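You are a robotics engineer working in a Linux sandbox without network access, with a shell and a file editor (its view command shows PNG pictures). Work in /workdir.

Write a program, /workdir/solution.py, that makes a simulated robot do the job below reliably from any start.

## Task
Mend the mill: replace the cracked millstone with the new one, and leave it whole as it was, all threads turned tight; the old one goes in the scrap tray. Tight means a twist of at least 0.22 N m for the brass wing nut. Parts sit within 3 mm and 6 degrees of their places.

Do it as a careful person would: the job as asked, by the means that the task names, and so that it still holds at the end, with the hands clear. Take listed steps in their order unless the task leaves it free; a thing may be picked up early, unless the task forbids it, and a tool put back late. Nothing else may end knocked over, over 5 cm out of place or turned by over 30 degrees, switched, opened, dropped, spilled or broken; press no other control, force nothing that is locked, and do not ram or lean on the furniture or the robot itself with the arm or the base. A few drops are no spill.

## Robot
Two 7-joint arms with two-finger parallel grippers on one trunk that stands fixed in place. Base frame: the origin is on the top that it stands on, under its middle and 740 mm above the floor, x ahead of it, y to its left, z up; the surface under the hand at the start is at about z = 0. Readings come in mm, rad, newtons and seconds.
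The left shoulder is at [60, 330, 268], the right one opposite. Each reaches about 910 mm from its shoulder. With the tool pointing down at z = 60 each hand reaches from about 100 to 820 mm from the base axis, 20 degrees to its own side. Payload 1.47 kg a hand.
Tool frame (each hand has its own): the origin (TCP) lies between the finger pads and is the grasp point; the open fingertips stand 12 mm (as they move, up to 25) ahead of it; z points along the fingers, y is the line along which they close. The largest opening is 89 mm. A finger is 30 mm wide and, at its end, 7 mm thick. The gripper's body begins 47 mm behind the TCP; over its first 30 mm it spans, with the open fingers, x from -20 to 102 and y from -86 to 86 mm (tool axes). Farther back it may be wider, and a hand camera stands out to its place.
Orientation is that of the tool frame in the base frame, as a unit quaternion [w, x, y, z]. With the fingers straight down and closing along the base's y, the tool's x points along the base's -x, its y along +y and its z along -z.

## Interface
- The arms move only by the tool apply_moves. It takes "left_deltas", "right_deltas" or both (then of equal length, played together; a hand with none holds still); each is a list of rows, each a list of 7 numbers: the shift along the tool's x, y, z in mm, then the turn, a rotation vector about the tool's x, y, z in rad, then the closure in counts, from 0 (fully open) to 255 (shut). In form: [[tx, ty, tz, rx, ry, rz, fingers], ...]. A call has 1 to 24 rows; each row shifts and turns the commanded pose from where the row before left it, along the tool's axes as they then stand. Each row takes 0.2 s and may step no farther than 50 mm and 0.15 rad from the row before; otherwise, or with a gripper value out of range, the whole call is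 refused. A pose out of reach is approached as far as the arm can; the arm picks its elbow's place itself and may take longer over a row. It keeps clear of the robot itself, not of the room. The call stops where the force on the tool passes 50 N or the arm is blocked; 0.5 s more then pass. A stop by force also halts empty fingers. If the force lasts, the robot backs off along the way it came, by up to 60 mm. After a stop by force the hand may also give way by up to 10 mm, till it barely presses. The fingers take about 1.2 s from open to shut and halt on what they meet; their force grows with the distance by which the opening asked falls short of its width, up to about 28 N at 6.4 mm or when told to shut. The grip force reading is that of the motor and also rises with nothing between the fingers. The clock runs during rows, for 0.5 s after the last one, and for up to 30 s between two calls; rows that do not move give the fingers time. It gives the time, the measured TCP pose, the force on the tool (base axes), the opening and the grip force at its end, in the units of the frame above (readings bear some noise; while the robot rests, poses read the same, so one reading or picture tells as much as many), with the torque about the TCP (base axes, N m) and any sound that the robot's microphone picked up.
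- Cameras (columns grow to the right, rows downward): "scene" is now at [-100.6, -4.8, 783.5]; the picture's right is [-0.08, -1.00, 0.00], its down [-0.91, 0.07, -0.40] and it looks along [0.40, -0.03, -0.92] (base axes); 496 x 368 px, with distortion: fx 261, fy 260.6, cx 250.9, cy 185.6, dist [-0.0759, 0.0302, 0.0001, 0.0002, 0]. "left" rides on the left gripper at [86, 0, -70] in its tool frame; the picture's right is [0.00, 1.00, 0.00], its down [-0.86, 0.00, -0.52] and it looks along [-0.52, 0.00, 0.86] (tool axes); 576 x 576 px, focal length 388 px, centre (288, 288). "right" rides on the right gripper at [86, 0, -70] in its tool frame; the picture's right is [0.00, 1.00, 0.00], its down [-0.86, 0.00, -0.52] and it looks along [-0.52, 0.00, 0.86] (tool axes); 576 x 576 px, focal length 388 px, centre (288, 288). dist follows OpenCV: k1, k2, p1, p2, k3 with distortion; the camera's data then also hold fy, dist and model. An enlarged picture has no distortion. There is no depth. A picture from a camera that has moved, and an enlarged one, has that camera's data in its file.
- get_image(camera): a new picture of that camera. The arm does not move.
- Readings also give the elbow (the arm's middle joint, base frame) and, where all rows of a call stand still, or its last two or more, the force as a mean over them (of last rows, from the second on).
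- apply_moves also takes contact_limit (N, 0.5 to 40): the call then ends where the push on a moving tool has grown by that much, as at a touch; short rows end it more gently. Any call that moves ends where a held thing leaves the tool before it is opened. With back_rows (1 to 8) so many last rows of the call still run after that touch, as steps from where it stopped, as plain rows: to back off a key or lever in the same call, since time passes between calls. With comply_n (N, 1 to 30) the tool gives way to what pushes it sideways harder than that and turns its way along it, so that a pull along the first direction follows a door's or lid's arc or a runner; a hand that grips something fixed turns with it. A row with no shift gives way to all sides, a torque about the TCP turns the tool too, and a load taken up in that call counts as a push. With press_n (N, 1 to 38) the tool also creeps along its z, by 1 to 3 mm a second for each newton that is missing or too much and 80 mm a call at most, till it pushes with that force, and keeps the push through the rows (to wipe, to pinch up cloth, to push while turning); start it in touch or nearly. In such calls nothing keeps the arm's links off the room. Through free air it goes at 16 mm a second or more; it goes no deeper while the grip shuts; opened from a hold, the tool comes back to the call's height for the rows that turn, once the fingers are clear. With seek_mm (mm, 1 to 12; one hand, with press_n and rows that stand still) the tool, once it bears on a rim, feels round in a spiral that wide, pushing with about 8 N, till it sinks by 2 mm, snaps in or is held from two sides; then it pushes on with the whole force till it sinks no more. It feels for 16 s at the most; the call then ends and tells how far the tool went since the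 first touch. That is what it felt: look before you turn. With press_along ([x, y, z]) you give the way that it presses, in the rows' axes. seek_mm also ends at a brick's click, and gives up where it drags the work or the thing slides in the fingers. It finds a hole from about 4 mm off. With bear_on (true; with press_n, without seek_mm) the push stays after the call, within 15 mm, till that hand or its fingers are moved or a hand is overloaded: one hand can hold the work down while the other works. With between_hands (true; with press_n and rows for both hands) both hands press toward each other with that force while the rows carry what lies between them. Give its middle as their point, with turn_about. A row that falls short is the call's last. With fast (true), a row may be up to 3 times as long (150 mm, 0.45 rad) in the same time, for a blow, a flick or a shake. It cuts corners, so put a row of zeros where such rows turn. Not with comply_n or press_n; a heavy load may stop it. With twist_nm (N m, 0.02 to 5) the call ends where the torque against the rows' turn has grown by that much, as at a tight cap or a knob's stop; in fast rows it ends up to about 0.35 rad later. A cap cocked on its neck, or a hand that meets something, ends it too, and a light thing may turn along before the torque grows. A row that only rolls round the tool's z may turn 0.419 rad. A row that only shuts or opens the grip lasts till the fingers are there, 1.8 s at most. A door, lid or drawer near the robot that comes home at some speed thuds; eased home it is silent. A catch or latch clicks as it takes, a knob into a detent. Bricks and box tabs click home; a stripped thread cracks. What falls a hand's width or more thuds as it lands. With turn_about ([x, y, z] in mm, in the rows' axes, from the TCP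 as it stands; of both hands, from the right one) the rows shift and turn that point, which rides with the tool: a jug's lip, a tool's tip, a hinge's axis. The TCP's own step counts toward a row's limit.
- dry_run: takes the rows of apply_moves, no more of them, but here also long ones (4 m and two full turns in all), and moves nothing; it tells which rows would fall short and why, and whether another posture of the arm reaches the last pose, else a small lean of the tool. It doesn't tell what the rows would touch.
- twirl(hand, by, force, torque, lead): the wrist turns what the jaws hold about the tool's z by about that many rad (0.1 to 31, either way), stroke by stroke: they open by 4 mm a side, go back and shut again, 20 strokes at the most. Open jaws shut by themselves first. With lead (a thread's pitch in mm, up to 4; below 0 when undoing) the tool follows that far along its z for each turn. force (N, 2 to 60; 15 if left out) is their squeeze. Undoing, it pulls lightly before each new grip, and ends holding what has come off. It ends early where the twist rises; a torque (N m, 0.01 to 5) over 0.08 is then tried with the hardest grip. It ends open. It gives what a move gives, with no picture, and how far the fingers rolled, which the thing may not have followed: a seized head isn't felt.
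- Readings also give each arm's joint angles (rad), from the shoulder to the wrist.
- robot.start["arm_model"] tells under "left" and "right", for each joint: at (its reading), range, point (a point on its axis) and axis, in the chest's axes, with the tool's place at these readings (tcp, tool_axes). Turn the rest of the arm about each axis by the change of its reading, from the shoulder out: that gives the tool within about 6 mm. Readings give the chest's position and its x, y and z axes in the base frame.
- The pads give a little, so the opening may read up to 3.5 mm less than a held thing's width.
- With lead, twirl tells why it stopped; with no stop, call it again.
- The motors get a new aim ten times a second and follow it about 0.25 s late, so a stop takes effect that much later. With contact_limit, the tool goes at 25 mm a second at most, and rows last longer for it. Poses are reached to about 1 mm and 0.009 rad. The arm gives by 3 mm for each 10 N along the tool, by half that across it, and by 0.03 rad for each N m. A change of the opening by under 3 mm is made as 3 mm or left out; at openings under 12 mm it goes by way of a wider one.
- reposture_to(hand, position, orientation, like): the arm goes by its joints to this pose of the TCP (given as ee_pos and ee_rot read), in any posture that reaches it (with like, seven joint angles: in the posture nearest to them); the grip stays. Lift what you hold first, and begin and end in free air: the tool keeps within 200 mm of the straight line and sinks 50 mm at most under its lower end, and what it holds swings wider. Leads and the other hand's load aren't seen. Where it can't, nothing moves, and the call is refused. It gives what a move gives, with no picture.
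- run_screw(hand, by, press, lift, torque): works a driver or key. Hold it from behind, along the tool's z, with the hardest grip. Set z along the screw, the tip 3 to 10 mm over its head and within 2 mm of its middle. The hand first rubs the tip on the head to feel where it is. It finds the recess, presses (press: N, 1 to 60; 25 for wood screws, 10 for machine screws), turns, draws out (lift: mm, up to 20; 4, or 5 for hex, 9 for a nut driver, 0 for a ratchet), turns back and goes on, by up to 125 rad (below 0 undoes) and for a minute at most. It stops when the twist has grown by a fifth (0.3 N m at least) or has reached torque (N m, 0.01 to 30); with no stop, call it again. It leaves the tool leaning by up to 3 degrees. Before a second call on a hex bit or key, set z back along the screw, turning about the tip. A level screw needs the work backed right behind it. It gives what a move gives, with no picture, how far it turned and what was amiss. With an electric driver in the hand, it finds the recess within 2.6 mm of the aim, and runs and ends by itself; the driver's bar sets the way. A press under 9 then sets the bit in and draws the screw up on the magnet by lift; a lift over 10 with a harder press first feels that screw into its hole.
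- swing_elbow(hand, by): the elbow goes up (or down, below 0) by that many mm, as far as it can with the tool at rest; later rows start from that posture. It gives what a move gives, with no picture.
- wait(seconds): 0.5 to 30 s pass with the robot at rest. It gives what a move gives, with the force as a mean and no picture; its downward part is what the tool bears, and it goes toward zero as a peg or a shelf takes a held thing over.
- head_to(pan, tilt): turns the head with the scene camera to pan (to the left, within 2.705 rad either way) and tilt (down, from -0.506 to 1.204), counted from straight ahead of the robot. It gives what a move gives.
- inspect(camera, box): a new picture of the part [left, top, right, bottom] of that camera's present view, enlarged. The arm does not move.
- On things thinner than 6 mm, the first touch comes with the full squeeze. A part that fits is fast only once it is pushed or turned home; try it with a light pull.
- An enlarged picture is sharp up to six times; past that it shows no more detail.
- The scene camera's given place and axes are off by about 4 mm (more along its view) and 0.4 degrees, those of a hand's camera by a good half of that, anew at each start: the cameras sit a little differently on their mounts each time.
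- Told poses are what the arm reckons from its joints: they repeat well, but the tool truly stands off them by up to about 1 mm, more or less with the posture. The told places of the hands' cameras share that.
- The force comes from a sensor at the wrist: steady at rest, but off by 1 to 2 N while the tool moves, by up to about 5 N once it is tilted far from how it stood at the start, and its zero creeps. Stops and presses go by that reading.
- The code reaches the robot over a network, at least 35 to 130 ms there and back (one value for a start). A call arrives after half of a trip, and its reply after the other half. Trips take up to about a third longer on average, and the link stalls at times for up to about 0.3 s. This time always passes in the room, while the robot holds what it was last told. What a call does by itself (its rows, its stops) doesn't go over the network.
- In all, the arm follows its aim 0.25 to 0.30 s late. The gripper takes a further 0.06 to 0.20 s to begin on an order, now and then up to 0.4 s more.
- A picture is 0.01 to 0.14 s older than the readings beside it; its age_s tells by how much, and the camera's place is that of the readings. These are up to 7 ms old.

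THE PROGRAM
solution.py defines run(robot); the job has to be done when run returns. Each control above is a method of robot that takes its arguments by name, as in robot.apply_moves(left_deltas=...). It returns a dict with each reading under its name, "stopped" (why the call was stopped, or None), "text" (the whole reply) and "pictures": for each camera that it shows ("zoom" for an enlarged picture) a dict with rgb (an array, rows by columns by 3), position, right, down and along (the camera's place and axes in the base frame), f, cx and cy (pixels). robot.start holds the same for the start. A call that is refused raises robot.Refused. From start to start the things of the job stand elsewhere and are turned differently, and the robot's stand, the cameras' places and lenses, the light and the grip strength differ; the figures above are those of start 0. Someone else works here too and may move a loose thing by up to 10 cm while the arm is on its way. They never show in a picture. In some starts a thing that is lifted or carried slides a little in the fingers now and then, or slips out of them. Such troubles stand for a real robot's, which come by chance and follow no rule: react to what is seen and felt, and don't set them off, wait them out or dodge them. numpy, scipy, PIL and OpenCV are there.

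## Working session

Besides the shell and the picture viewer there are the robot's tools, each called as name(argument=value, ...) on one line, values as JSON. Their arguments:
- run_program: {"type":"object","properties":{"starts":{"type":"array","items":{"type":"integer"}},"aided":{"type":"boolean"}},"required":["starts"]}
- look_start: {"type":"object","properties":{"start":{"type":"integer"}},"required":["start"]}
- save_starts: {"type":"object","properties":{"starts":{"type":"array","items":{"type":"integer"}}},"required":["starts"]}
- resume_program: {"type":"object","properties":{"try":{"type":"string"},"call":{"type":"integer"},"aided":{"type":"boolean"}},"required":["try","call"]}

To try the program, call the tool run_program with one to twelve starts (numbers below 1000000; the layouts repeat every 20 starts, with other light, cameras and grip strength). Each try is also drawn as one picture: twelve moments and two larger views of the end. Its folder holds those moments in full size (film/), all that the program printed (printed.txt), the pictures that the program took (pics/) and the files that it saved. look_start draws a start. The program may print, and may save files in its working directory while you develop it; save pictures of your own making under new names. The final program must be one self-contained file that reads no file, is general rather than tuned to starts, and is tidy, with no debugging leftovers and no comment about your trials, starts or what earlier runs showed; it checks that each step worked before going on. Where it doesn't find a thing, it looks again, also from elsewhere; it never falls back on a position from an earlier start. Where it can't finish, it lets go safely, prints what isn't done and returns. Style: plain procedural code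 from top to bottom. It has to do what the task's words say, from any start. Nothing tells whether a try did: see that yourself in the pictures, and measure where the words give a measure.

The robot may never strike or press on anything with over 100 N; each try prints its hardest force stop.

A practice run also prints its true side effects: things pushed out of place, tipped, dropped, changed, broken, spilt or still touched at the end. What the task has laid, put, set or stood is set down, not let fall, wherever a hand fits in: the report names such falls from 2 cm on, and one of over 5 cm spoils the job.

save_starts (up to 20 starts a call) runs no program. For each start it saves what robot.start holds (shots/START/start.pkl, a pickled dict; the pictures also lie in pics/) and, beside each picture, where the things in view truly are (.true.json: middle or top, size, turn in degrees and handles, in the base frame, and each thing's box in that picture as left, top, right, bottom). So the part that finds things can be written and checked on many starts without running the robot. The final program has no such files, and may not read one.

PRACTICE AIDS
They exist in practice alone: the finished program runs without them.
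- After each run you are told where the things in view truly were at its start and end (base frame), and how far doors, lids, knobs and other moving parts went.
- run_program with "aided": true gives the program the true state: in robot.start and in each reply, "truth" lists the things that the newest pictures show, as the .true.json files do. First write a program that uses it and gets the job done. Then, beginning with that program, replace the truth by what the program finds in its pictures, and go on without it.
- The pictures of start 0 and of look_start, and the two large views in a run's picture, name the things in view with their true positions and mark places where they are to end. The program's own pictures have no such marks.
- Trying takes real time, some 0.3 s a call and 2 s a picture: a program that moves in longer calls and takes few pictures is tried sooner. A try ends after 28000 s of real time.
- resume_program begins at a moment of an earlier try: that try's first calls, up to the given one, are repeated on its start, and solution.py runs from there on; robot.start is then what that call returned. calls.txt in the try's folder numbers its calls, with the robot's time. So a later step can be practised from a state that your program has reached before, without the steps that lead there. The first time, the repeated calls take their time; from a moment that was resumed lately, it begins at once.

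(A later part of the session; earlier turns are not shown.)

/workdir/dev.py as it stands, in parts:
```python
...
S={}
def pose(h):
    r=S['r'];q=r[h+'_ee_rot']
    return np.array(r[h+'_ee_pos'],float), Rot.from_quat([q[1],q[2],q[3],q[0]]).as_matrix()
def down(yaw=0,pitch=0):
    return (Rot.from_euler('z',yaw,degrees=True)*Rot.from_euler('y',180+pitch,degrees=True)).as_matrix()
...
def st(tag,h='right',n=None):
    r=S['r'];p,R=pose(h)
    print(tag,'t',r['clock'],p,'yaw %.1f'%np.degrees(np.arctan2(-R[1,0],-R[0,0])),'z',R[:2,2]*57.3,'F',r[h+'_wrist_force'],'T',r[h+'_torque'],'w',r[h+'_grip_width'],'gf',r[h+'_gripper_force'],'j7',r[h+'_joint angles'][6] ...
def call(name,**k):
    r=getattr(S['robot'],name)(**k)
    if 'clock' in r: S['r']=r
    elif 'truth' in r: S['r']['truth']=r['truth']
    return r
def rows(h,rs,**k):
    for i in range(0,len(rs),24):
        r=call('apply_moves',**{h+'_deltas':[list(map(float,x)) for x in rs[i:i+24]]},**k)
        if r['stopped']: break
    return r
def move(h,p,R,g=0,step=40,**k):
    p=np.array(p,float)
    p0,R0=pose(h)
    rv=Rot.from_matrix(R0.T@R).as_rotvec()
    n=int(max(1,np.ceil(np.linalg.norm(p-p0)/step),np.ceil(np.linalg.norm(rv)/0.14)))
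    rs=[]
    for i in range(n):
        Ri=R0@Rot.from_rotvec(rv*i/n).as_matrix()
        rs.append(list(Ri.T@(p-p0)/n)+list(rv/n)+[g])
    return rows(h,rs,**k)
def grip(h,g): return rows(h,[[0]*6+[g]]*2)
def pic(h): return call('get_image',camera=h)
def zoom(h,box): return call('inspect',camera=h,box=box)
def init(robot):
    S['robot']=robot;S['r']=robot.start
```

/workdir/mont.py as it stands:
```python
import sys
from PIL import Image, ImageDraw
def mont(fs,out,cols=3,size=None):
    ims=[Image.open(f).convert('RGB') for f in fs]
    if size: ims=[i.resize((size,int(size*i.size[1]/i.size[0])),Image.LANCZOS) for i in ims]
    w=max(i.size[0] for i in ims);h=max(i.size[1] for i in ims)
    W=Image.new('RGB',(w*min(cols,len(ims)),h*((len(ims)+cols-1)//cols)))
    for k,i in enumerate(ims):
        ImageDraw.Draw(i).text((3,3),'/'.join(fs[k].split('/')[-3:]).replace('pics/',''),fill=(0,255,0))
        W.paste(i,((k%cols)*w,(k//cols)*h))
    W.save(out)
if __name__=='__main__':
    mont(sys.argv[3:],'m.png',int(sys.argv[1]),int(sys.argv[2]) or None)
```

View /workdir/m.png

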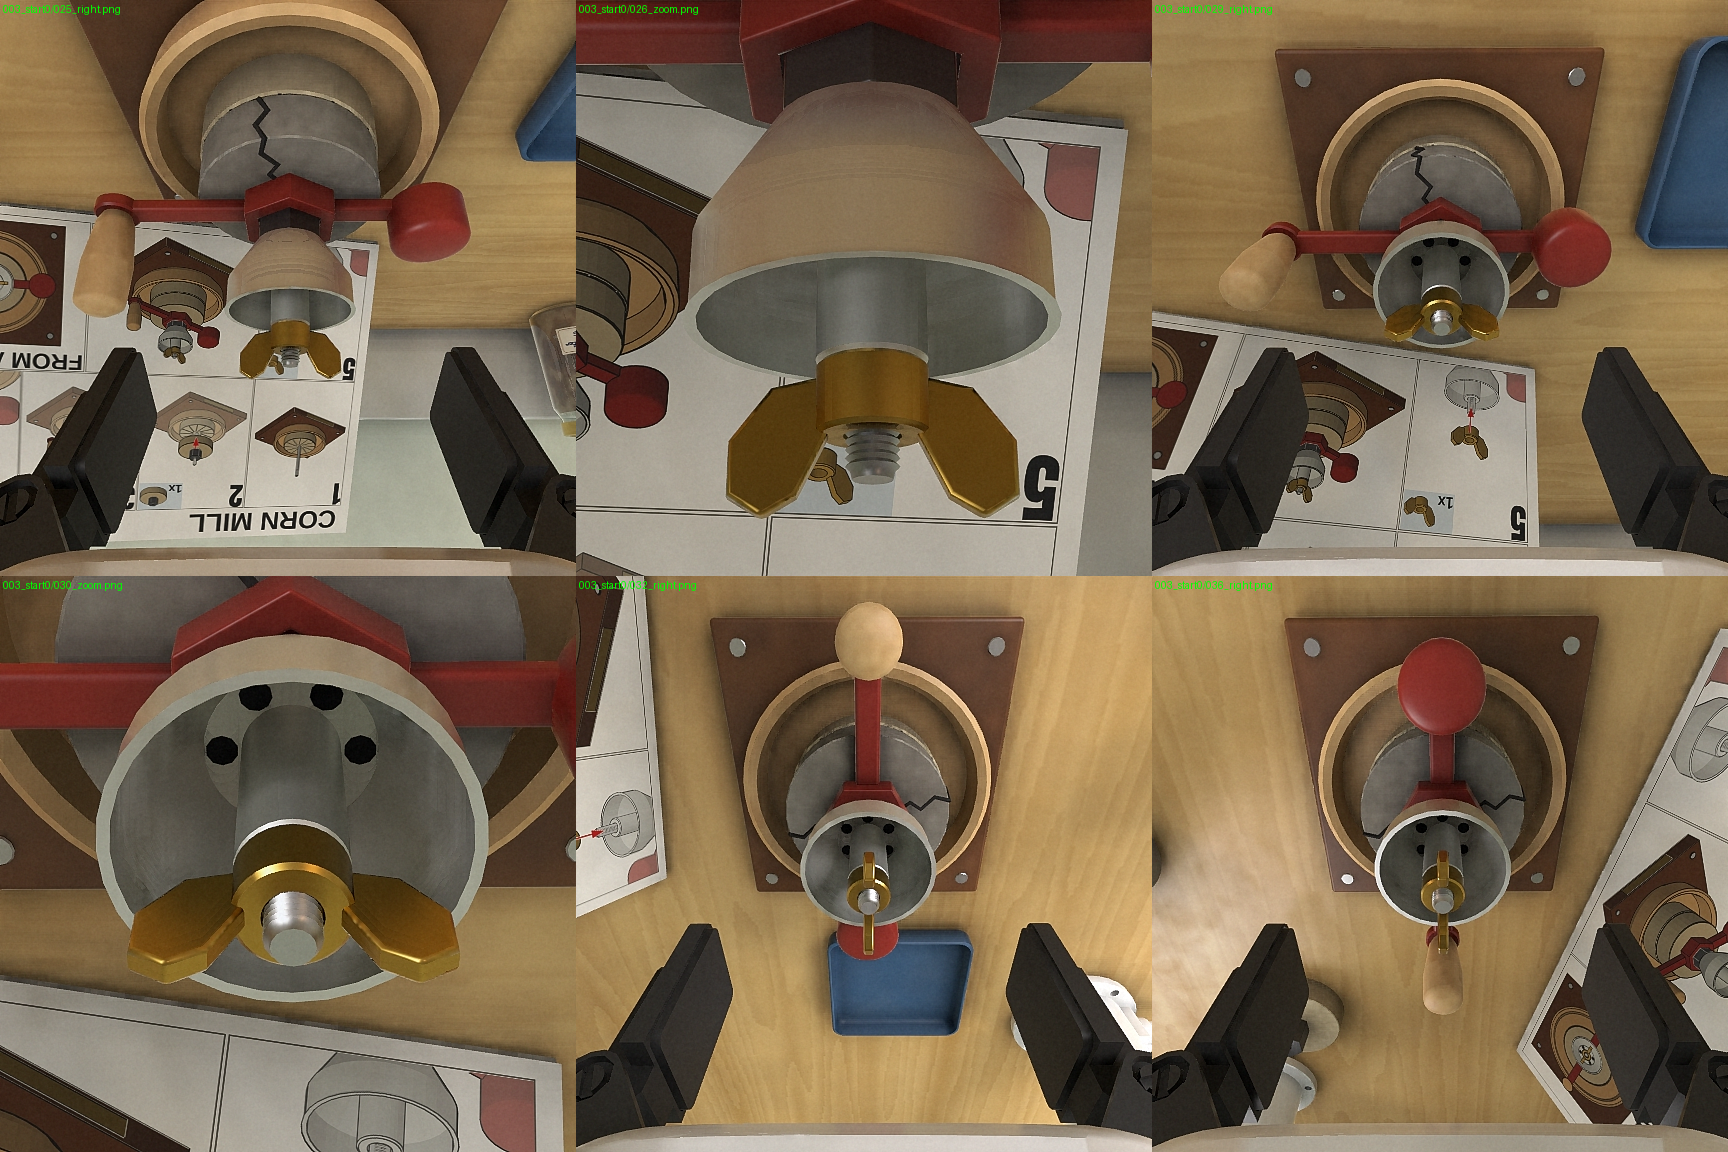

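```bash
cd /workdir; python3 - <<'EOF'
s=open('dev.py').read()
s=s[:s.index('def rows(')]+'''def rows(h,rs,**k):
    for i in range(0,len(rs),24):
        ch=[list(map(float,x)) for x in rs[i:i+24]]
        r=call('apply_moves',**{h+'_deltas':ch},**k)
        p,R=S[h]
        for x in ch:
            p=p+R@np.array(x[:3]);R=R@Rot.from_rotvec(x[3:6]).as_matrix()
        S[h]=(p,R)
        if r['stopped'] or 'press_n' in k or 'comply_n' in k:
            S[h]=pose(h)
            if r['stopped']: break
    return r
def move(h,p,R=None,g=0,step=40,**k):
    p=np.array(p,float)
    p0,R0=S[h]
    if R is None: R=R0
    rv=Rot.from_matrix(R0.T@R).as_rotvec()
    n=int(max(1,np.ceil(np.linalg.norm(p-p0)/step),np.ceil(np.linalg.norm(rv)/0.14)))
    rs=[]
    for i in range(n):
        Ri=R0@Rot.from_rotvec(rv*i/n).as_matrix()
        rs.append(list(Ri.T@(p-p0)/n)+list(rv/n)+[g])
    return rows(h,rs,**k)
def roll(h,deg,dz,g,n=None,**k):
    n=n or int(np.ceil(abs(np.radians(deg))/0.41))
    return rows(h,[[0,0,-dz/n,0,0,-np.radians(deg)/n,g]]*n,**k)
def cnt(w): return float(np.clip((89.5-w)/0.353,0,255))
def grip(h,g): return rows(h,[[0]*6+[g]]*2)
def pic(h): return call('get_image',camera=h)
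def zoom(h,box): return call('inspect',camera=h,box=box)
def init(robot):
    S['robot']=robot;S['r']=robot.start
    for h in ('left','right'): S[h]=pose(h)
'''
open('dev.py','w').write(s)
EOF
cat dev.py - > solution.py <<'EOF'
def run(robot):
    init(robot);h='right'
    move('left',[300,400,360.],down())
    move(h,[280,60,260],down(-90),cnt(56)); st('a')
    roll(h,-180,0,cnt(56))
    move(h,[280,60,171],down(-270),cnt(56)); st('a')
    pic(h)
    for i in range(8):
        grip(h,255); st('grip')
        if i==0: pic(h)
        roll(h,180,1,255); st('turn')
        grip(h,cnt(56)); pic(h);st('open',n='nut')
        roll(h,-180,0,cnt(56))
EOF
```

```text
(no output)
```

run_program(starts=[0], aided=true)

```text
start 0: the program ran to its end; ended at 76 s after 46 calls; force stops 0; side effects: none; picture: runs/004_start0/film.png
truly, at the start (base frame, mm): new millstone middle [130.0, -194.0, 24.0], turned 179.0 degrees; mill crank middle [280.0, 55.0, 109.0], turned -90.0 degrees; mill hopper middle [280.0, 60.0, 124.0], turned -90.0 degrees; brass wing nut middle [280.0, 60.0, 155.0], turned -90.0 degrees; cracked millstone middle [280.0, 60.0, 80.0], turned -90.0 degrees; scrap tray top [250.0, 270.0, 4.0], turned -90.0 degrees; scrap tray middle [250.0, 270.0, 11.0], turned -90.0 degrees; corn mill leaflet middle [500.0, -77.0, 133.0], turned -101.0 degrees
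truly, at the end (base frame, mm): new millstone middle [130.0, -194.0, 24.0], turned 179.0 degrees; mill crank middle [280.0, 55.0, 109.0], turned -90.0 degrees; mill hopper middle [280.0, 60.0, 124.0], turned -90.0 degrees; brass wing nut middle [280.0, 60.0, 160.0], turned -111.0 degrees; cracked millstone middle [280.0, 60.0, 80.0], turned -90.0 degrees; scrap tray top [250.0, 270.0, 4.0], turned -90.0 degrees; corn mill leaflet middle [500.0, -77.0, 133.0], turned -101.0 degrees; scrap tray middle [250.0, 270.0, 11.0], turned -90.0 degrees; canning jar middle [470.0, 660.0, 63.0], turned -104.0 degrees; canning jar middle [650.0, 460.0, 84.0], turned -76.0 degrees
, 60.0, 157.0], -111.0, 0)
grip t 27.1 [279.7  60.1 172.6] yaw 90.1 z [ 0.16 -0.16] F [-2.2, 0.0, 0.0] T [0.02, 0.06, 0.0] w 16.1 gf 28.1 j7 2.628  [] 
turn t 29.3 [279.8  59.5 173.3] yaw -90.4 z [-0.08 -0.08] F [-3.1, -2.1, 0.0] T [0.03, -0.03, -0.01] w 16.1 gf 28.1 j7 -0.511  [] 
open t 30.9 [280.4  60.3 173.7] yaw -90.2 z [-0.16  0.16] F [0.1, 0.0, 0.1] T [0.0, 0.01, 0.0] w 55.6 gf 0.0 j7 -0.518  [] ([280.0, 60.0, 157.0], 69.0, 0)
grip t 35.0 [279.7  60.4 173.1] yaw 89.9 z [0.08 0.24] F [-2.6, 0.4, 0.0] T [0.02, 0.01, -0.01] w 16.1 gf 27.2 j7 2.625  [] 
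turn t 37.2 [279.7  59.2 173.7] yaw -90.1 z [-0.16 -0.16] F [-3.8, -2.4, 0.2] T [-0.01, -0.04, -0.03] w 16.1 gf 27.2 j7 -0.518  [] 
open t 39.4 [279.7  59.2 173.6] yaw -90.1 z [-0.08 -0.08] F [0.0, 0.0, 0.3] T [0.0, -0.01, 0.0] w 55.2 gf 0.0 j7 -0.518  [] ([280.0, 60.0, 158.0], -111.0, 0)
grip t 43.7 [279.7  60.4 174.5] yaw 90.0 z [0. 0.] F [-2.0, -0.2, 0.1] T [0.01, 0.06, 0.0] w 16.1 gf 27.9 j7 2.623  [] 
turn t 46.0 [279.8  59.1 175.3] yaw -90.2 z [-0.16 -0.16] F [-3.6, -2.3, 0.6] T [0.04, 0.0, -0.03] w 16.1 gf 27.5 j7 -0.52  [] 
open t 48.2 [279.8  59.1 175.3] yaw -90.2 z [-0.24 -0.08] F [0.0, -0.1, -0.1] T [0.02, 0.0, 0.0] w 55.6 gf 0.2 j7 -0.52  [] ([280.0, 60.0, 159.0], 69.0, 0)
grip t 52.5 [279.5  60.2 174.9] yaw 89.8 z [ 0.16 -0.  ] F [-2.4, -0.5, 0.0] T [0.02, 0.03, 0.0] w 16.1 gf 28.0 j7 2.627  [] 
turn t 54.7 [279.7  59.6 175.5] yaw -89.8 z [-0.16 -0.  ] F [-3.1, -1.5, 0.0] T [-0.1, -0.03, -0.03] w 16.1 gf 27.9 j7 -0.524  [] 
open t 56.5 [280.1  59.9 175.9] yaw -90.2 z [0.32 0.32] F [0.1, 0.1, 0.1] T [-0.02, 0.0, 0.0] w 55.9 gf 0.2 j7 -0.518  [] ([280.0, 60.0, 159.0], -111.0, 0)
grip t 60.8 [279.7  60.4 175.8] yaw 89.8 z [-0.16  0.  ] F [-2.2, -0.1, 0.3] T [0.02, 0.06, -0.01] w 16.1 gf 28.1 j7 2.623  [] 
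turn t 63.0 [279.8  59.3 176.6] yaw -90.2 z [-0.08 -0.24] F [-3.1, -1.2, -0.1] T [-0.03, -0.02, -0.04] w 16.1 gf 28.2 j7 -0.52  [] 
open t 64.8 [280.4  60.1 177.2] yaw -90.2 z [-0.24  0.08] F [0.1, 0.0, 0.1] T [0.01, 0.02, 0.0] w 55.2 gf 0.1 j7 -0.522  [] ([280.0, 60.0, 160.0], 69.0, 0)
grip t 69.2 [279.6  60.2 176.9] yaw 89.8 z [0.08 0.08] F [-2.6, -0.2, 0.1] T [0.0, 0.03, 0.02] w 16.1 gf 27.8 j7 2.623  [] 
turn t 71.5 [279.7  59.1 177.4] yaw -90.4 z [-0.08 -0.24] F [-3.8, -2.8, 1.4] T [0.06, -0.03, -0.03] w 16.1 gf 27.7 j7 -0.515  [] 
open t 73.5 [280.   59.  177.4] yaw -90.4 z [-0.08 -0.24] F [0.0, -0.3, 0.1] T [0.04, 0.01, 0.0] w 55.9 gf 0.0 j7 -0.515  [] ([280.0, 60.0, 160.0], -111.0, 0)
```

```bash
cd /workdir; head -9 runs/004_start0/printed.txt; python3 mont.py 3 0 $(ls runs/004_start0/pics/*.png | grep -v 000_ | sed -n '1p;2p;3p;4p;9p;10p')
```

```text
a t 5.0 [279.7  60.3 260.5] yaw -89.8 z [-0.16 -0.  ] F [0.0, 0.0, 0.1] T [0.0, -0.01, 0.0] w 55.9 gf 0.1 j7 -0.557  [] 
a t 8.5 [280.1  60.4 171.1] yaw 90.2 z [0.16 0.  ] F [-0.1, 0.0, 0.3] T [-0.01, -0.02, 0.0] w 55.9 gf 0.2 j7 2.627  [] 
grip t 10.4 [279.7  60.2 171. ] yaw 90.2 z [0.16 0.  ] F [-2.8, 0.0, 0.1] T [0.02, -0.04, 0.04] w 16.8 gf 28.1 j7 2.627  [] 
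turn t 12.7 [279.6  59.3 171.7] yaw -90.3 z [-0.16 -0.16] F [-3.6, -1.9, 0.1] T [0.03, -0.06, -0.03] w 16.1 gf 27.4 j7 -0.511  [] 
open t 14.7 [279.8  59.2 171.7] yaw -90.3 z [-0.16 -0.16] F [-0.2, -0.1, 0.0] T [0.01, -0.03, 0.0] w 55.2 gf 0.1 j7 -0.511  [] ([280.0, 60.0, 156.0], 69.0, 0)
grip t 19.0 [279.6  60.2 171.8] yaw 90.0 z [0.08 0.08] F [-2.9, 0.0, 0.4] T [-0.04, -0.01, -0.02] w 16.1 gf 27.6 j7 2.625  [] 
turn t 21.2 [279.7  59.2 172.7] yaw -90.2 z [-0.16  0.  ] F [-3.2, -1.7, -0.1] T [-0.12, -0.08, -0.04] w 16.1 gf 28.2 j7 -0.518  [] 
open t 23.0 [280.2  60.  172.9] yaw -90.2 z [0.   0.32] F [0.0, 0.1, 0.1] T [-0.02, -0.01, 0.0] w 55.2 gf 0.1 j7 -0.522  [] ([280.0, 60.0, 157.0], -111.0, 0)
grip t 27.1 [279.7  60.1 172.6] yaw 90.1 z [ 0.16 -0.16] F [-2.2, 0.0, 0.0] T [0.02, 0.06, 0.0] w 16.1 gf 28.1 j7 2.628  [] 
```

View /workdir/m.png

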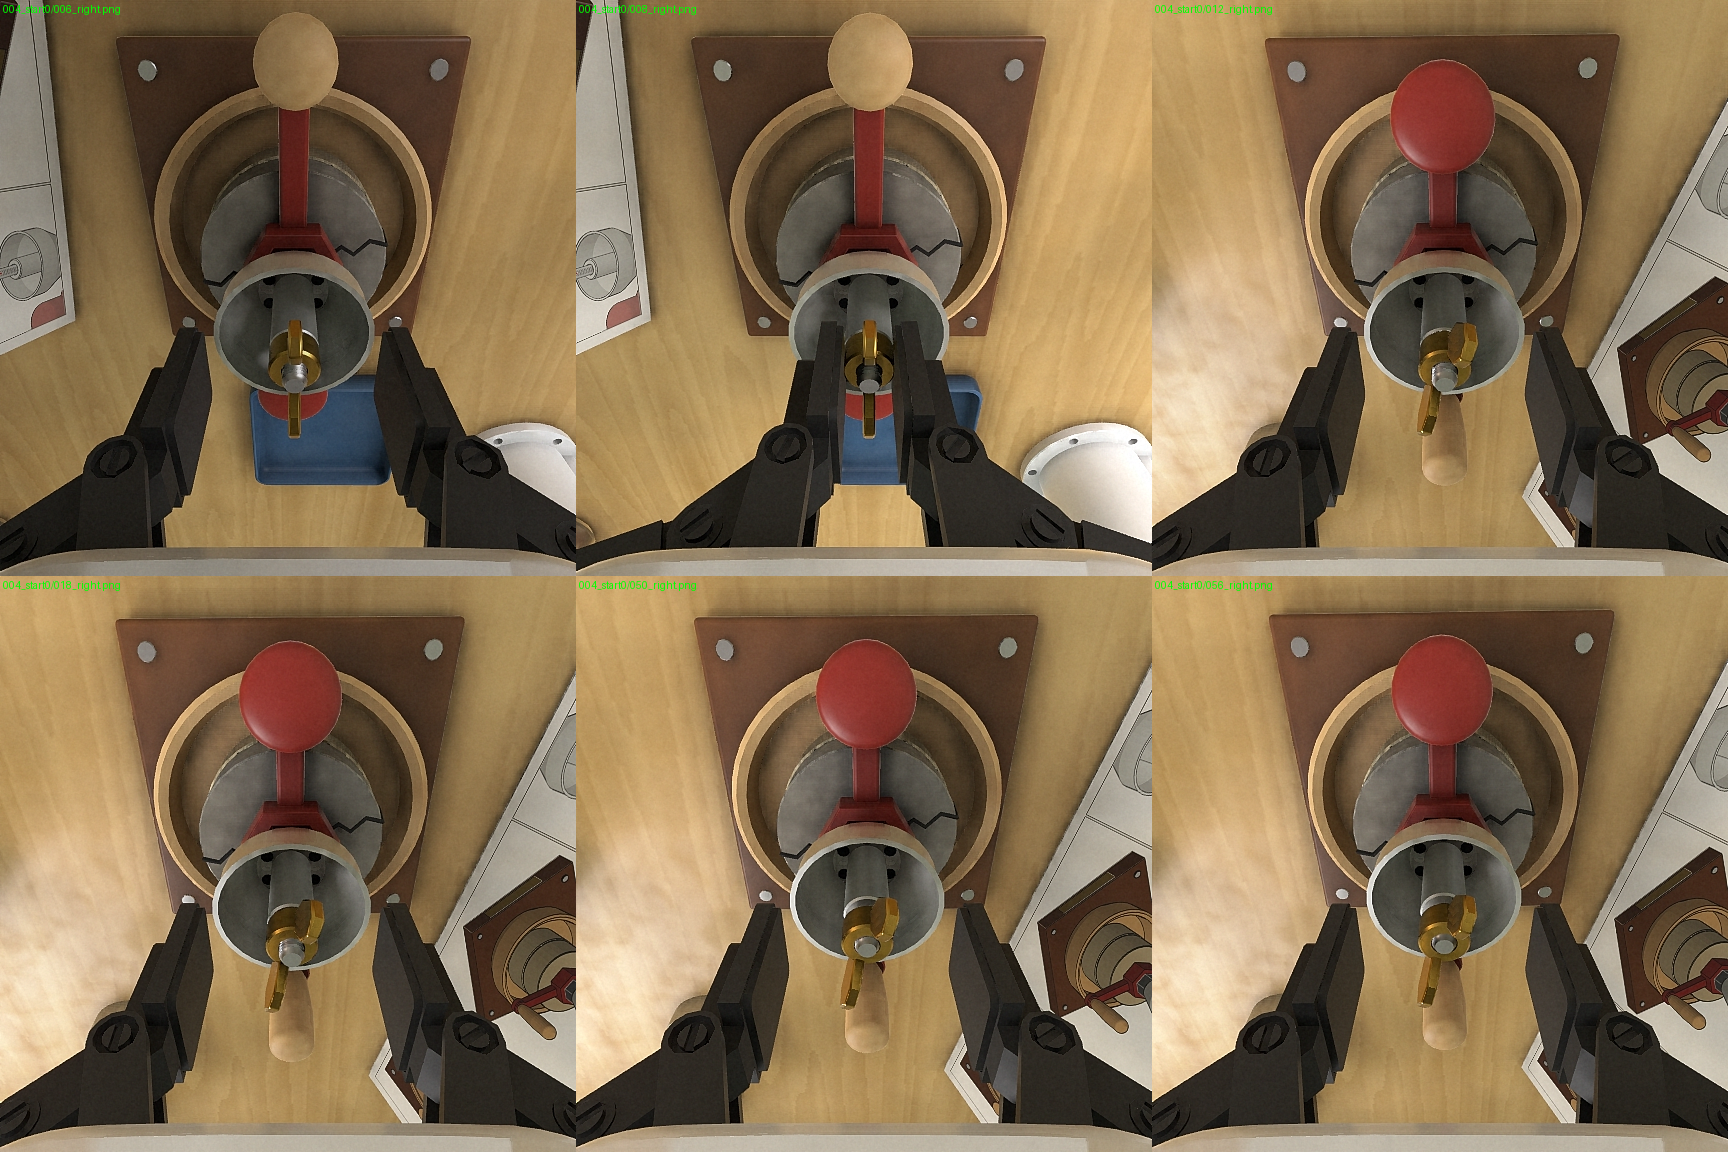

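```bash
cd /workdir; cat dev.py - > solution.py <<'EOF'
def run(robot):
    init(robot);h='right'
    z=176
    for i in range(30):
        S[h]=pose(h); move(h,[280,60,z],down(-270),cnt(56))
        grip(h,255)
        roll(h,180,0.625,255); st('turn')
        z+=0.625
        z0=pose(h)[0][2]
        r=rows(h,[[0,0,-1,0,0,0,255]]*4,contact_limit=4); st('pull')
        if not r['stopped'] and r[h+'_wrist_force'][2]>-2.5: break
        S[h]=pose(h); rows(h,[[0,0,pose(h)[0][2]-z0,0,0,0,255]])
        grip(h,cnt(56))
        if i%4==0: pic(h);st('open',n='nut')
        roll(h,-180,0,cnt(56))
    pic(h);st('end',n='nut')
EOF
```

```text
(no output)
```

resume_program(try="runs/004_start0", call=46, aided=true)

```text
start 0: the program ran to its end; ended at 126 s after 34 calls; force stops 0; side effects: sk mill nut is still touched; picture: runs/005_start0/film.png
truly, at the start (base frame, mm): new millstone middle [130.0, -194.0, 24.0], turned 179.0 degrees; mill crank middle [280.0, 55.0, 109.0], turned -90.0 degrees; mill hopper middle [280.0, 60.0, 124.0], turned -90.0 degrees; brass wing nut middle [280.0, 60.0, 155.0], turned -90.0 degrees; cracked millstone middle [280.0, 60.0, 80.0], turned -90.0 degrees; scrap tray top [250.0, 270.0, 4.0], turned -90.0 degrees; scrap tray middle [250.0, 270.0, 11.0], turned -90.0 degrees; corn mill leaflet middle [500.0, -77.0, 133.0], turned -101.0 degrees
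truly, at the end (base frame, mm): new millstone middle [130.0, -194.0, 24.0], turned 179.0 degrees; mill crank middle [280.0, 55.0, 109.0], turned -90.0 degrees; mill hopper middle [280.0, 60.0, 124.0], turned -90.0 degrees; brass wing nut middle [280.0, 60.0, 167.0], turned 69.0 degrees; cracked millstone middle [280.0, 60.0, 80.0], turned -90.0 degrees; scrap tray top [250.0, 270.0, 4.0], turned -90.0 degrees; corn mill leaflet middle [500.0, -77.0, 133.0], turned -101.0 degrees; scrap tray middle [250.0, 270.0, 11.0], turned -90.0 degrees; canning jar middle [470.0, 660.0, 63.0], turned -104.0 degrees; canning jar middle [650.0, 460.0, 84.0], turned -76.0 degrees
l got ["stopped in row 3 (right hand): the force on the tool changed by as much as was asked; the commanded pose now lies on the row's line, as far along as the tool got"] 
open t 84.6 [279.8  59.9 177.1] yaw -89.7 z [-0.08 -0.08] F [0.3, -0.1, 0.0] T [0.02, 0.04, 0.0] w 55.2 gf 0.0 j7 -0.525  [] ([280.0, 60.0, 161.0], 70.0, 0)
turn t 91.7 [279.8  59.4 177.5] yaw -89.5 z [-0.32 -0.16] F [-0.3, -2.5, 0.6] T [-0.04, 0.02, -0.03] w 16.1 gf 28.1 j7 -0.531  [] 
pull t 92.9 [279.7  59.4 177.4] yaw -89.7 z [-0.32 -0.16] F [0.3, -1.3, -0.4] T [-0.05, 0.04, 0.04] w 16.1 gf 27.7 j7 -0.529 stopped in row 4 (right hand): the force on the tool changed by as much as was asked; the commanded pose now lies on the row's line, as far along as the tool got ["stopped in row 4 (right hand): the force on the tool changed by as much as was asked; the commanded pose now lies on the row's line, as far along as the tool got"] 
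turn t 102.6 [279.7  60.1 177.9] yaw -89.9 z [ 0.   -0.16] F [0.5, 2.9, 0.0] T [0.02, 0.03, -0.03] w 16.1 gf 28.1 j7 -0.522  [] 
pull t 103.8 [279.7  60.1 177.9] yaw -89.7 z [ 0.   -0.16] F [0.1, 0.3, 0.0] T [0.02, 0.01, 0.02] w 16.1 gf 27.8 j7 -0.524 stopped in row 3 (right hand): the force on the tool changed by as much as was asked; the commanded pose now lies on the row's line, as far along as the tool got ["stopped in row 3 (right hand): the force on the tool changed by as much as was asked; the commanded pose now lies on the row's line, as far along as the tool got"] 
turn t 113.7 [279.8  59.2 178.4] yaw -89.8 z [-0.16 -0.32] F [-1.0, -2.9, 0.8] T [-0.16, 0.01, -0.04] w 16.1 gf 28.0 j7 -0.524  [] 
pull t 114.9 [279.8  59.3 178.4] yaw -89.9 z [-0.08 -0.4 ] F [-1.3, -4.6, 0.2] T [-0.03, 0.03, -0.01] w 16.1 gf 27.8 j7 -0.52 stopped in row 3 (right hand): the force on the tool changed by as much as was asked; the commanded pose now lies on the row's line, as far along as the tool got ["stopped in row 3 (right hand): the force on the tool changed by as much as was asked; the commanded pose now lies on the row's line, as far along as the tool got"] 
turn t 125.0 [280.   59.6 178.7] yaw -90.0 z [-0.08 -0.08] F [0.1, -0.1, -0.2] T [0.02, 0.02, 0.0] w 16.1 gf 27.5 j7 -0.525  [] 
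pull t 126.4 [279.7  59.9 182.8] yaw -89.8 z [-0.08 -0.08] F [0.3, 0.0, -0.5] T [-0.01, 0.04, 0.0] w 16.1 gf 27.7 j7 -0.527  [] 
end t 126.4 [279.7  59.9 182.8] yaw -89.8 z [-0.08 -0.08] F [0.3, 0.0, -0.5] T [-0.01, 0.04, 0.0] w 16.1 gf 27.7 j7 -0.527  [] ([280.0, 60.0, 167.0], 69.0, 0)
```

```bash
cd /workdir; sed -i "s/r\['stopped'\] or '',\[l for/(r['stopped'] or '')[:50],[l[:200] for/; s/('left','right','chest','head','clock')/('left','right','chest','head','clock','stopped in row')/" dev.py; cat dev.py - > solution.py <<'EOF'
def run(robot):
    init(robot);h='right'
    move(h,[280,60,215],down(-90),255); pic(h); zoom(h,[208,260,368,420]); st('up',n='nut')
    move(h,[300,-110,215],down(-90),255)
    move(h,[300,-110,40],down(-90),255); pic(h)
    move(h,[300,-110,20],down(-90),255,step=2,contact_limit=3); st('touch',n='nut')
    grip(h,cnt(50)); move(h,[300,-110,80],g=cnt(50)); pic(h); st('rel',n='nut'); zoom(h,[188,150,388,350])
    move(h,[300,-110,230],g=0)
    move(h,[280,60,230],down(-90),0); pic(h)
    move(h,[280,60,152],down(-90),0); pic(h)
    grip(h,255); st('hop',n='hopper'); pic(h)
    move(h,[280,60,225],down(-90),255,step=10,contact_limit=10); st('lift',n='hopper'); pic(h)
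    move(h,[300,-220,225],down(-90),255)
    move(h,[300,-220,60],down(-90),255); pic(h)
    move(h,[300,-220,40],down(-90),255,step=2,contact_limit=3); st('touch',n='hopper')
    grip(h,0); move(h,[300,-220,110],g=0); pic(h); st('rel',n='hopper')
    move(h,[300,-220,230],g=0)
    move(h,[280,60,200],down(-90),0); pic(h); zoom(h,[168,150,408,390])
    move(h,[280,60,200],down(0),0); pic(h); zoom(h,[168,150,408,390])
    move(h,[215,60,175],down(0,-35),0); pic(h); zoom(h,[168,150,408,390])
EOF
```

```text
(no output)
```

resume_program(try="runs/005_start0", call=80, aided=true)

```text
start 0: the program ran to its end; ended at 165 s after 37 calls; force stops 0; side effects: none; picture: runs/006_start0/film.png
truly, at the start (base frame, mm): new millstone middle [130.0, -194.0, 24.0], turned 179.0 degrees; mill crank middle [280.0, 55.0, 109.0], turned -90.0 degrees; mill hopper middle [280.0, 60.0, 124.0], turned -90.0 degrees; brass wing nut middle [280.0, 60.0, 155.0], turned -90.0 degrees; cracked millstone middle [280.0, 60.0, 80.0], turned -90.0 degrees; scrap tray top [250.0, 270.0, 4.0], turned -90.0 degrees; scrap tray middle [250.0, 270.0, 11.0], turned -90.0 degrees; corn mill leaflet middle [500.0, -77.0, 133.0], turned -101.0 degrees
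truly, at the end (base frame, mm): new millstone middle [130.0, -194.0, 24.0], turned 179.0 degrees; mill crank middle [279.0, 54.0, 109.0], turned -92.0 degrees; brass wing nut middle [301.0, -110.0, 12.0], turned 69.0 degrees; cracked millstone middle [280.0, 60.0, 80.0], turned -90.0 degrees; scrap tray top [250.0, 270.0, 4.0], turned -90.0 degrees; scrap tray middle [250.0, 270.0, 11.0], turned -90.0 degrees; corn mill leaflet middle [500.0, -77.0, 133.0], turned -101.0 degrees; canning jar middle [470.0, 660.0, 63.0], turned -104.0 degrees; canning jar middle [650.0, 460.0, 84.0], turned -76.0 degrees
up t 127.2 [280.   59.4 216.2] yaw -90.0 z [-0.08  0.08] F [0.3, 0.0, -0.3] T [0.0, 0.03, 0.0] w 16.1 gf 28.4 j7 -0.548  [] ([280.0, 60.0, 201.0], 69.0, 0)
touch t 132.9 [ 301.1 -109.8   26.9] yaw -90.0 z [-0.16  0.  ] F [0.1, -0.1, 0.0] T [0.03, -0.01, 0.0] w 16.1 gf 28.0 j7 -0.843 stopped in row 9 (right hand): the force on the to [] ([301.0, -110.0, 12.0], 69.0, 0)
rel t 135.6 [ 299.3 -110.5   80.5] yaw -89.8 z [0.16 0.16] F [0.4, 0.0, -0.2] T [-0.02, 0.07, 0.02] w 49.9 gf 0.1 j7 -0.922  [] ([301.0, -110.0, 12.0], 69.0, 0)
hop t 142.2 [279.1  59.4 151.6] yaw -89.8 z [0.08 0.08] F [0.2, -0.3, -0.1] T [0.03, 0.0, 0.0] w 53.2 gf 27.5 j7 -0.501  [] ([279.0, 60.0, 124.0], -90.0, 0)
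lift t 145.7 [278.9  59.  225.2] yaw -90.0 z [0.08 0.08] F [0.1, -0.1, -0.8] T [0.01, 0.01, 0.0] w 53.2 gf 27.1 j7 -0.55  [] ([279.0, 59.0, 197.0], -90.0, 0)
touch t 152.1 [ 299.3 -220.3   47.7] yaw -89.8 z [ 0.41 -0.08] F [-0.3, -0.1, 0.6] T [0.02, 0.04, 0.01] w 53.2 gf 27.4 j7 -1.161 stopped in row 8 (right hand): the force on the to [] ([300.0, -220.0, 20.0], -90.0, 0)
rel t 154.8 [ 299.9 -220.   109.6] yaw -90.0 z [0.57 0.08] F [0.1, -0.2, 0.0] T [0.02, 0.01, -0.01] w 88.8 gf 0.0 j7 -1.162  [] ([300.0, -220.0, 20.0], -90.0, 0)
```

```bash
cd /workdir; ls runs/006_start0/pics/*.png | xargs -n1 basename | tr '\n' ' '; python3 mont.py 4 480 $(ls runs/006_start0/pics/*.png | tail -17 | sed -n '2p;4p;5p;6p;8p;9p;11p;12p;13p;15p;16p;17p')
```

```text
102_right.png 104_right.png 105_zoom.png 109_right.png 113_right.png 114_zoom.png 118_right.png 120_right.png 122_right.png 124_right.png 128_right.png 132_right.png 136_right.png 137_zoom.png 139_right.png 140_zoom.png 143_right.png 144_zoom.png 
```

View /workdir/m.png

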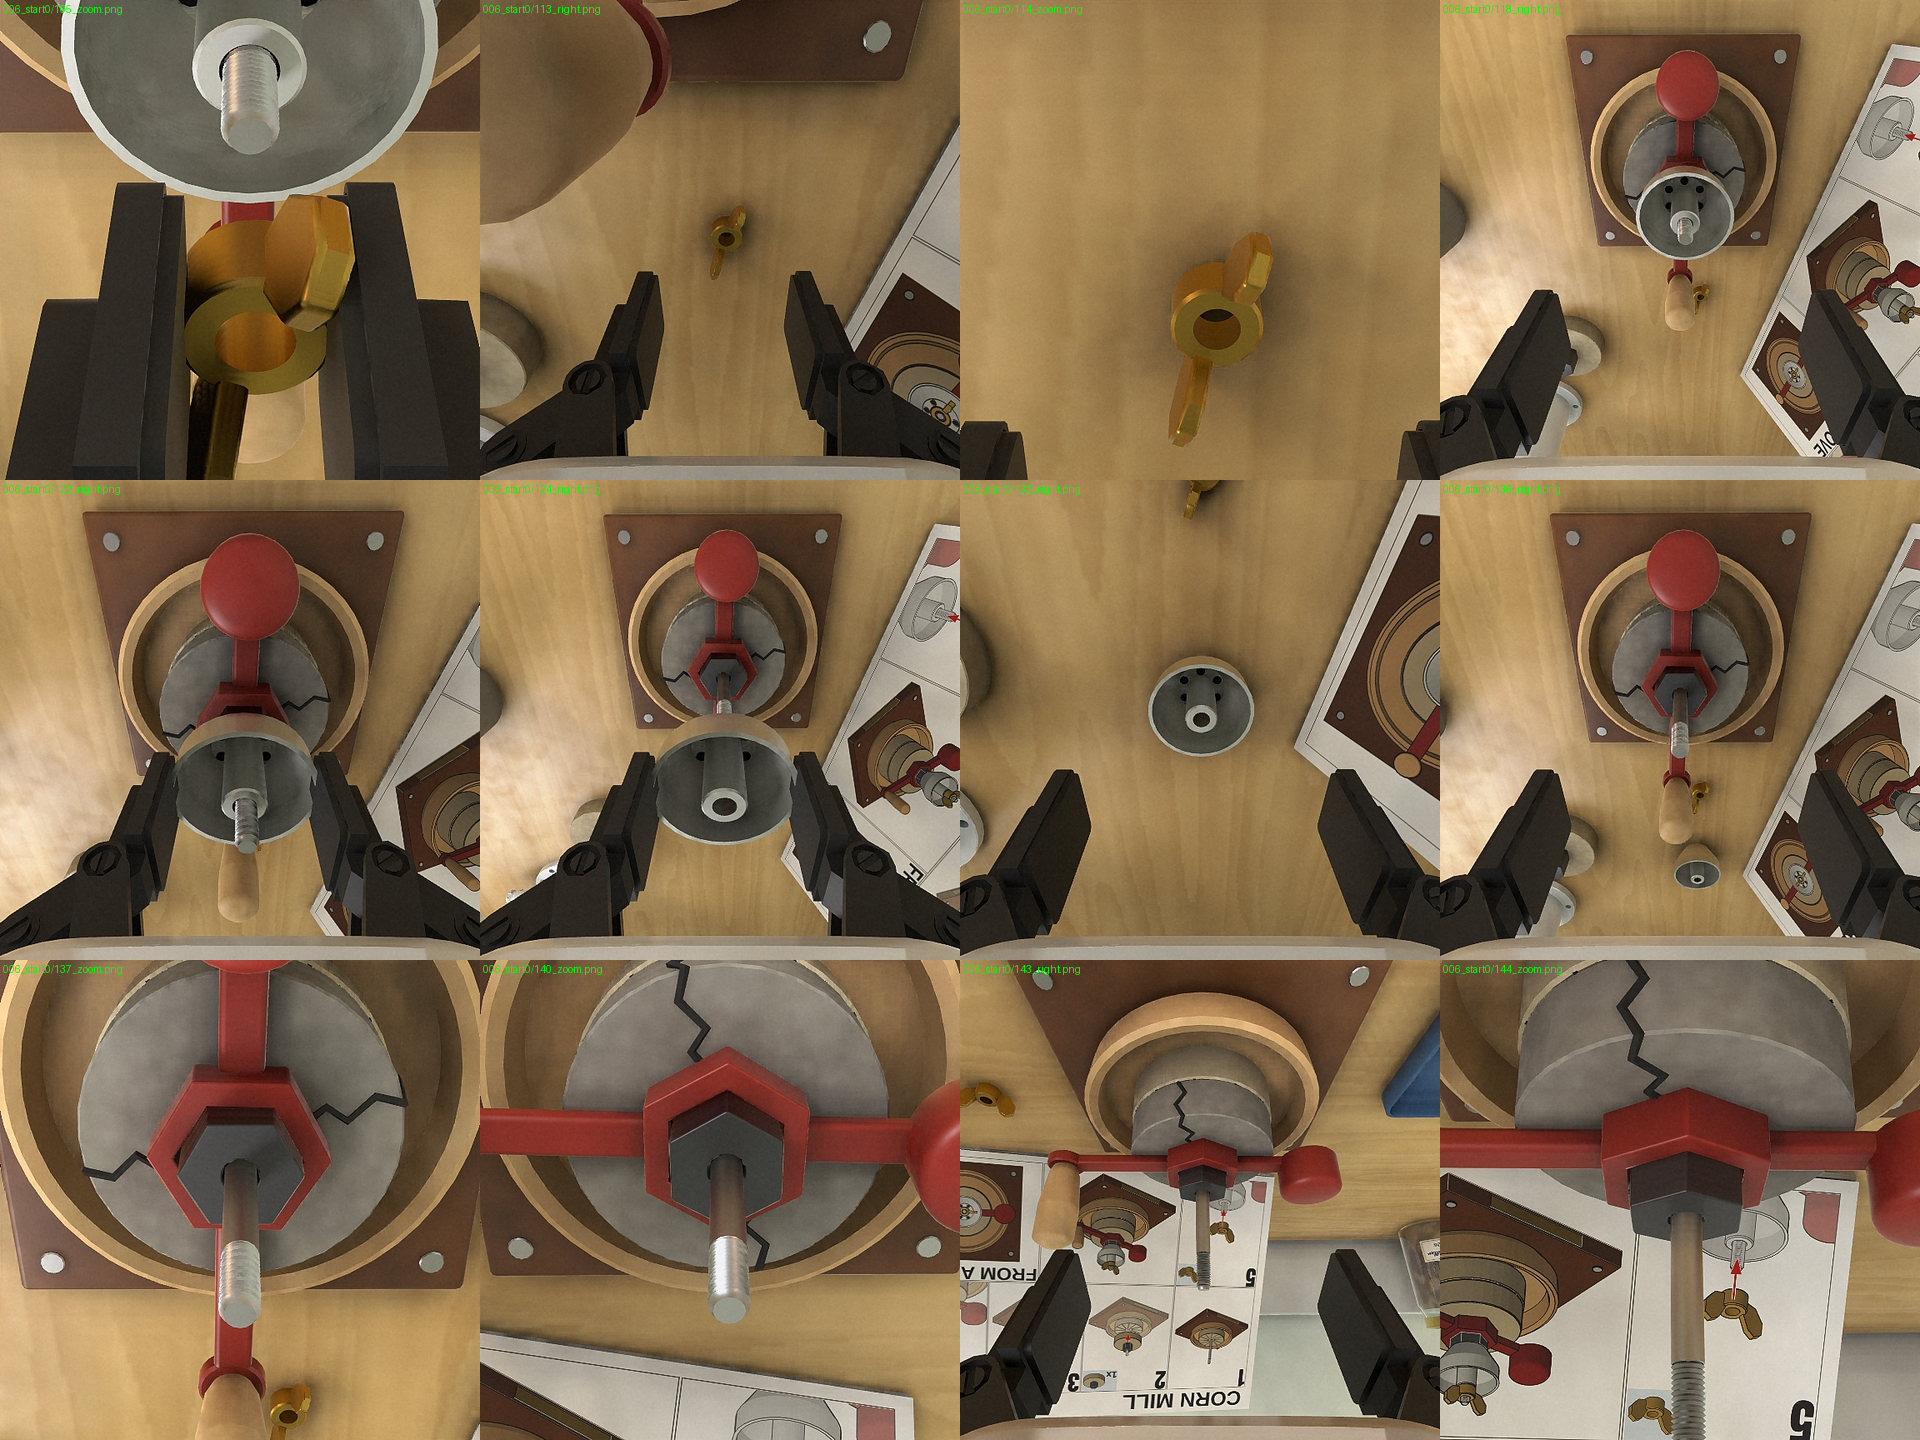

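```bash
cd /workdir
cat > vis.py <<'EOF'
import numpy as np, json, cv2
from PIL import Image
from scipy.spatial.transform import Rotation as Rot
np.set_printoptions(precision=2,suppress=True,linewidth=200)
def load(f):
    f=f[:-4] if f.endswith('.png') else f
    p=json.load(open(f+'.json'))
    for k in ('position','right','down','along'): p[k]=np.array(p[k],float)
    p['rgb']=np.array(Image.open(f+'.png').convert('RGB'))
    return p
def axes(p): return np.array([p['right'],p['down'],p['along']])
def fix(p,c):
    A=axes(p);q=dict(p);q['position']=p['position']+A.T@c[:3]
    B=Rot.from_rotvec(c[3:6]).as_matrix().T@A
    q['right'],q['down'],q['along']=B
    return q
def proj(p,X):
    v=(np.asarray(X,float)-p['position'])@axes(p).T
    return np.stack([p['cx']+p['f']*v[...,0]/v[...,2],p['cy']+p['f']*v[...,1]/v[...,2]],-1)
def ray(p,uv):
    uv=np.asarray(uv,float)
    d=np.stack([(uv[...,0]-p['cx'])/p['f'],(uv[...,1]-p['cy'])/p['f'],np.ones(uv.shape[:-1])],-1)@axes(p)
    return d
def onz(p,uv,z):
    d=ray(p,uv);return p['position']+d*((z-p['position'][2])/d[...,2])[...,None]
def ortho(p,c,z,half,res):
    n=int(2*half/res);g=(np.arange(n)-(n-1)/2)*res
    X=np.stack([c[0]-g[:,None]+0*g[None],c[1]-g[None]+0*g[:,None],np.full((n,n),z)],-1)
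    uv=(proj(p,X)-0.5).astype(np.float32)
    return cv2.remap(p['rgb'],uv[...,0],uv[...,1],cv2.INTER_CUBIC)
EOF
cat > t1.py <<'EOF'
from vis import *
from scipy.optimize import least_squares
import glob
fs=['runs/002_start0/pics/006_right','runs/002_start0/pics/009_right']+[f'runs/003_start0/pics/0{n}_right' for n in (29,32,36,40)]+[f'runs/006_start0/pics/{n}_right' for n in (118,120,136,139,143)]+['runs/004_start0/pics/006_right']
obs=[]
for f in fs:
    p=load(f);im=p['rgb'].astype(float)
    for k,(sx,sy) in enumerate([(1,1),(1,-1),(-1,1),(-1,-1)]):
        uv=proj(p,[280+sx*72,60+sy*72,15])
        if not(20<uv[0]<556 and 20<uv[1]<556): continue
        u,v=uv.astype(int);w=im[v-20:v+20,u-20:u+20]
        m=((w[...,2]/(w[...,0]+1)>0.8)&(w.mean(2)>70)).astype(np.uint8)
        n,l,s,c=cv2.connectedComponentsWithStats(m)
        for i in range(1,n):
            if s[i,4]>25 and s[i,4]>0.65*s[i,2]*s[i,3] and s[i,0]>0 and s[i,1]>0 and s[i,0]+s[i,2]<40 and s[i,1]+s[i,3]<40:
                obs.append((p,k,c[i]+[u-20,v-20]+0.5))
print(len(obs))
def res(x):
    P=x[6:].reshape(4,3)
    return np.concatenate([proj(fix(p,x[:6]),P[k])-uv for p,k,uv in obs]+[x[:3]/3,x[3:6]/0.008])
x0=np.r_[np.zeros(6),np.array([[280+sx*72,60+sy*72,15] for sx,sy in [(1,1),(1,-1),(-1,1),(-1,-1)]]).ravel()]
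s=least_squares(res,x0,loss='soft_l1',x_scale=np.r_[1,1,1,.003,.003,.003,np.ones(12)])
print(s.x[:3],s.x[3:6]*57.3);print(s.x[6:].reshape(4,3)-[280,60,0]);print(res(s.x))
np.save('cal0.npy',s.x[:6])
EOF
python3 t1.py
```

```text
29
[-0.74 -2.2  -0.97] [-0.04 -0.2  -0.04]
[[ 74.31  78.46  13.31]
 [ 74.75 -81.18  12.76]
 [-75.29  78.    12.84]
 [-74.68 -80.93  14.11]]
[-0.26 -0.53  0.07 -0.39 -0.26  0.    0.73 -0.12  0.23 -0.35  0.17  0.44 -0.15  0.36 -0.2   0.13 -0.45  0.11 -0.33  0.28 -0.25 -0.32 -0.13 -0.44  0.09 -0.37 -0.3   0.15 -0.19  1.49 -0.01  0.78 -0.1
  1.42 -0.08  0.68  1.44  0.34  0.05 -0.47  0.32  0.23  0.4  -0.57  0.08 -0.58 -0.17 -0.32  0.21 -0.7  -0.33  0.32  0.06 -0.1   0.23 -0.15 -0.21 -0.14 -0.25 -0.73 -0.32 -0.08 -0.43 -0.1 ]
```

```bash
cd /workdir; cat >> vis.py <<'EOF'
def plane_view(p,o,eu,ev,ur,vr,res=0.2,grid=10):
    """picture resampled onto a plane; u to the right, v upward, with a labelled grid"""
    u=np.arange(ur[0],ur[1],res);v=np.arange(vr[1],vr[0],-res)
    X=np.array(o,float)+u[None,:,None]*np.array(eu)+v[:,None,None]*np.array(ev)
    uv=(proj(p,X)-0.5).astype(np.float32)
    im=cv2.remap(p['rgb'],uv[...,0],uv[...,1],cv2.INTER_CUBIC);ov=im.copy()
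    for a in range(int(np.ceil(ur[0]/grid))*grid,ur[1],grid):
        c=int(round((a-ur[0])/res));cv2.line(ov,(c,0),(c,len(v)),(0,255,255),1)
    for a in range(int(np.ceil(vr[0]/grid))*grid,vr[1],grid):
        c=int(round((vr[1]-a)/res));cv2.line(ov,(0,c),(len(u),c),(0,255,255),1)
    im=cv2.addWeighted(im,0.65,ov,0.35,0)
    for a in range(int(np.ceil(ur[0]/grid))*grid,ur[1],grid):
        cv2.putText(im,str(a),(int((a-ur[0])/res)+2,12),0,0.4,(255,255,255),1)
    for a in range(int(np.ceil(vr[0]/grid))*grid,vr[1],grid):
        cv2.putText(im,str(a),(2,int((vr[1]-a)/res)-2),0,0.4,(255,255,255),1)
    return im
def save(ims,f='m.png',cols=None):
    cols=cols or len(ims);h=max(i.shape[0] for i in ims);w=max(i.shape[1] for i in ims)
    W=np.zeros((h*((len(ims)+cols-1)//cols),w*cols,3),np.uint8)
    for k,i in enumerate(ims): W[(k//cols)*h:(k//cols)*h+i.shape[0],(k%cols)*w:(k%cols)*w+i.shape[1]]=i
    Image.fromarray(W).save(f)
EOF
cat > t2.py <<'EOF'
from vis import *
c=np.load('cal0.npy');L=lambda f:fix(load('runs/'+f),c)
o=[279.8,58.6,0]
save([plane_view(L('003_start0/pics/025_right'),o,[0,1,0],[0,0,1],(-105,95),(65,175),0.22),
plane_view(L('006_start0/pics/143_right'),o,[0,1,0],[0,0,1],(-105,95),(65,175),0.22),
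plane_view(L('003_start0/pics/026_zoom'),o,[0,1,0],[0,0,1],(-45,45),(120,175),0.1,5),
plane_view(L('006_start0/pics/140_zoom'),[279.8,58.6,104],[0,1,0],[1,0,0],(-45,45),(-28,28),0.1,5),
],cols=2)
EOF
python3 t2.py
```

```text
(no output)
```

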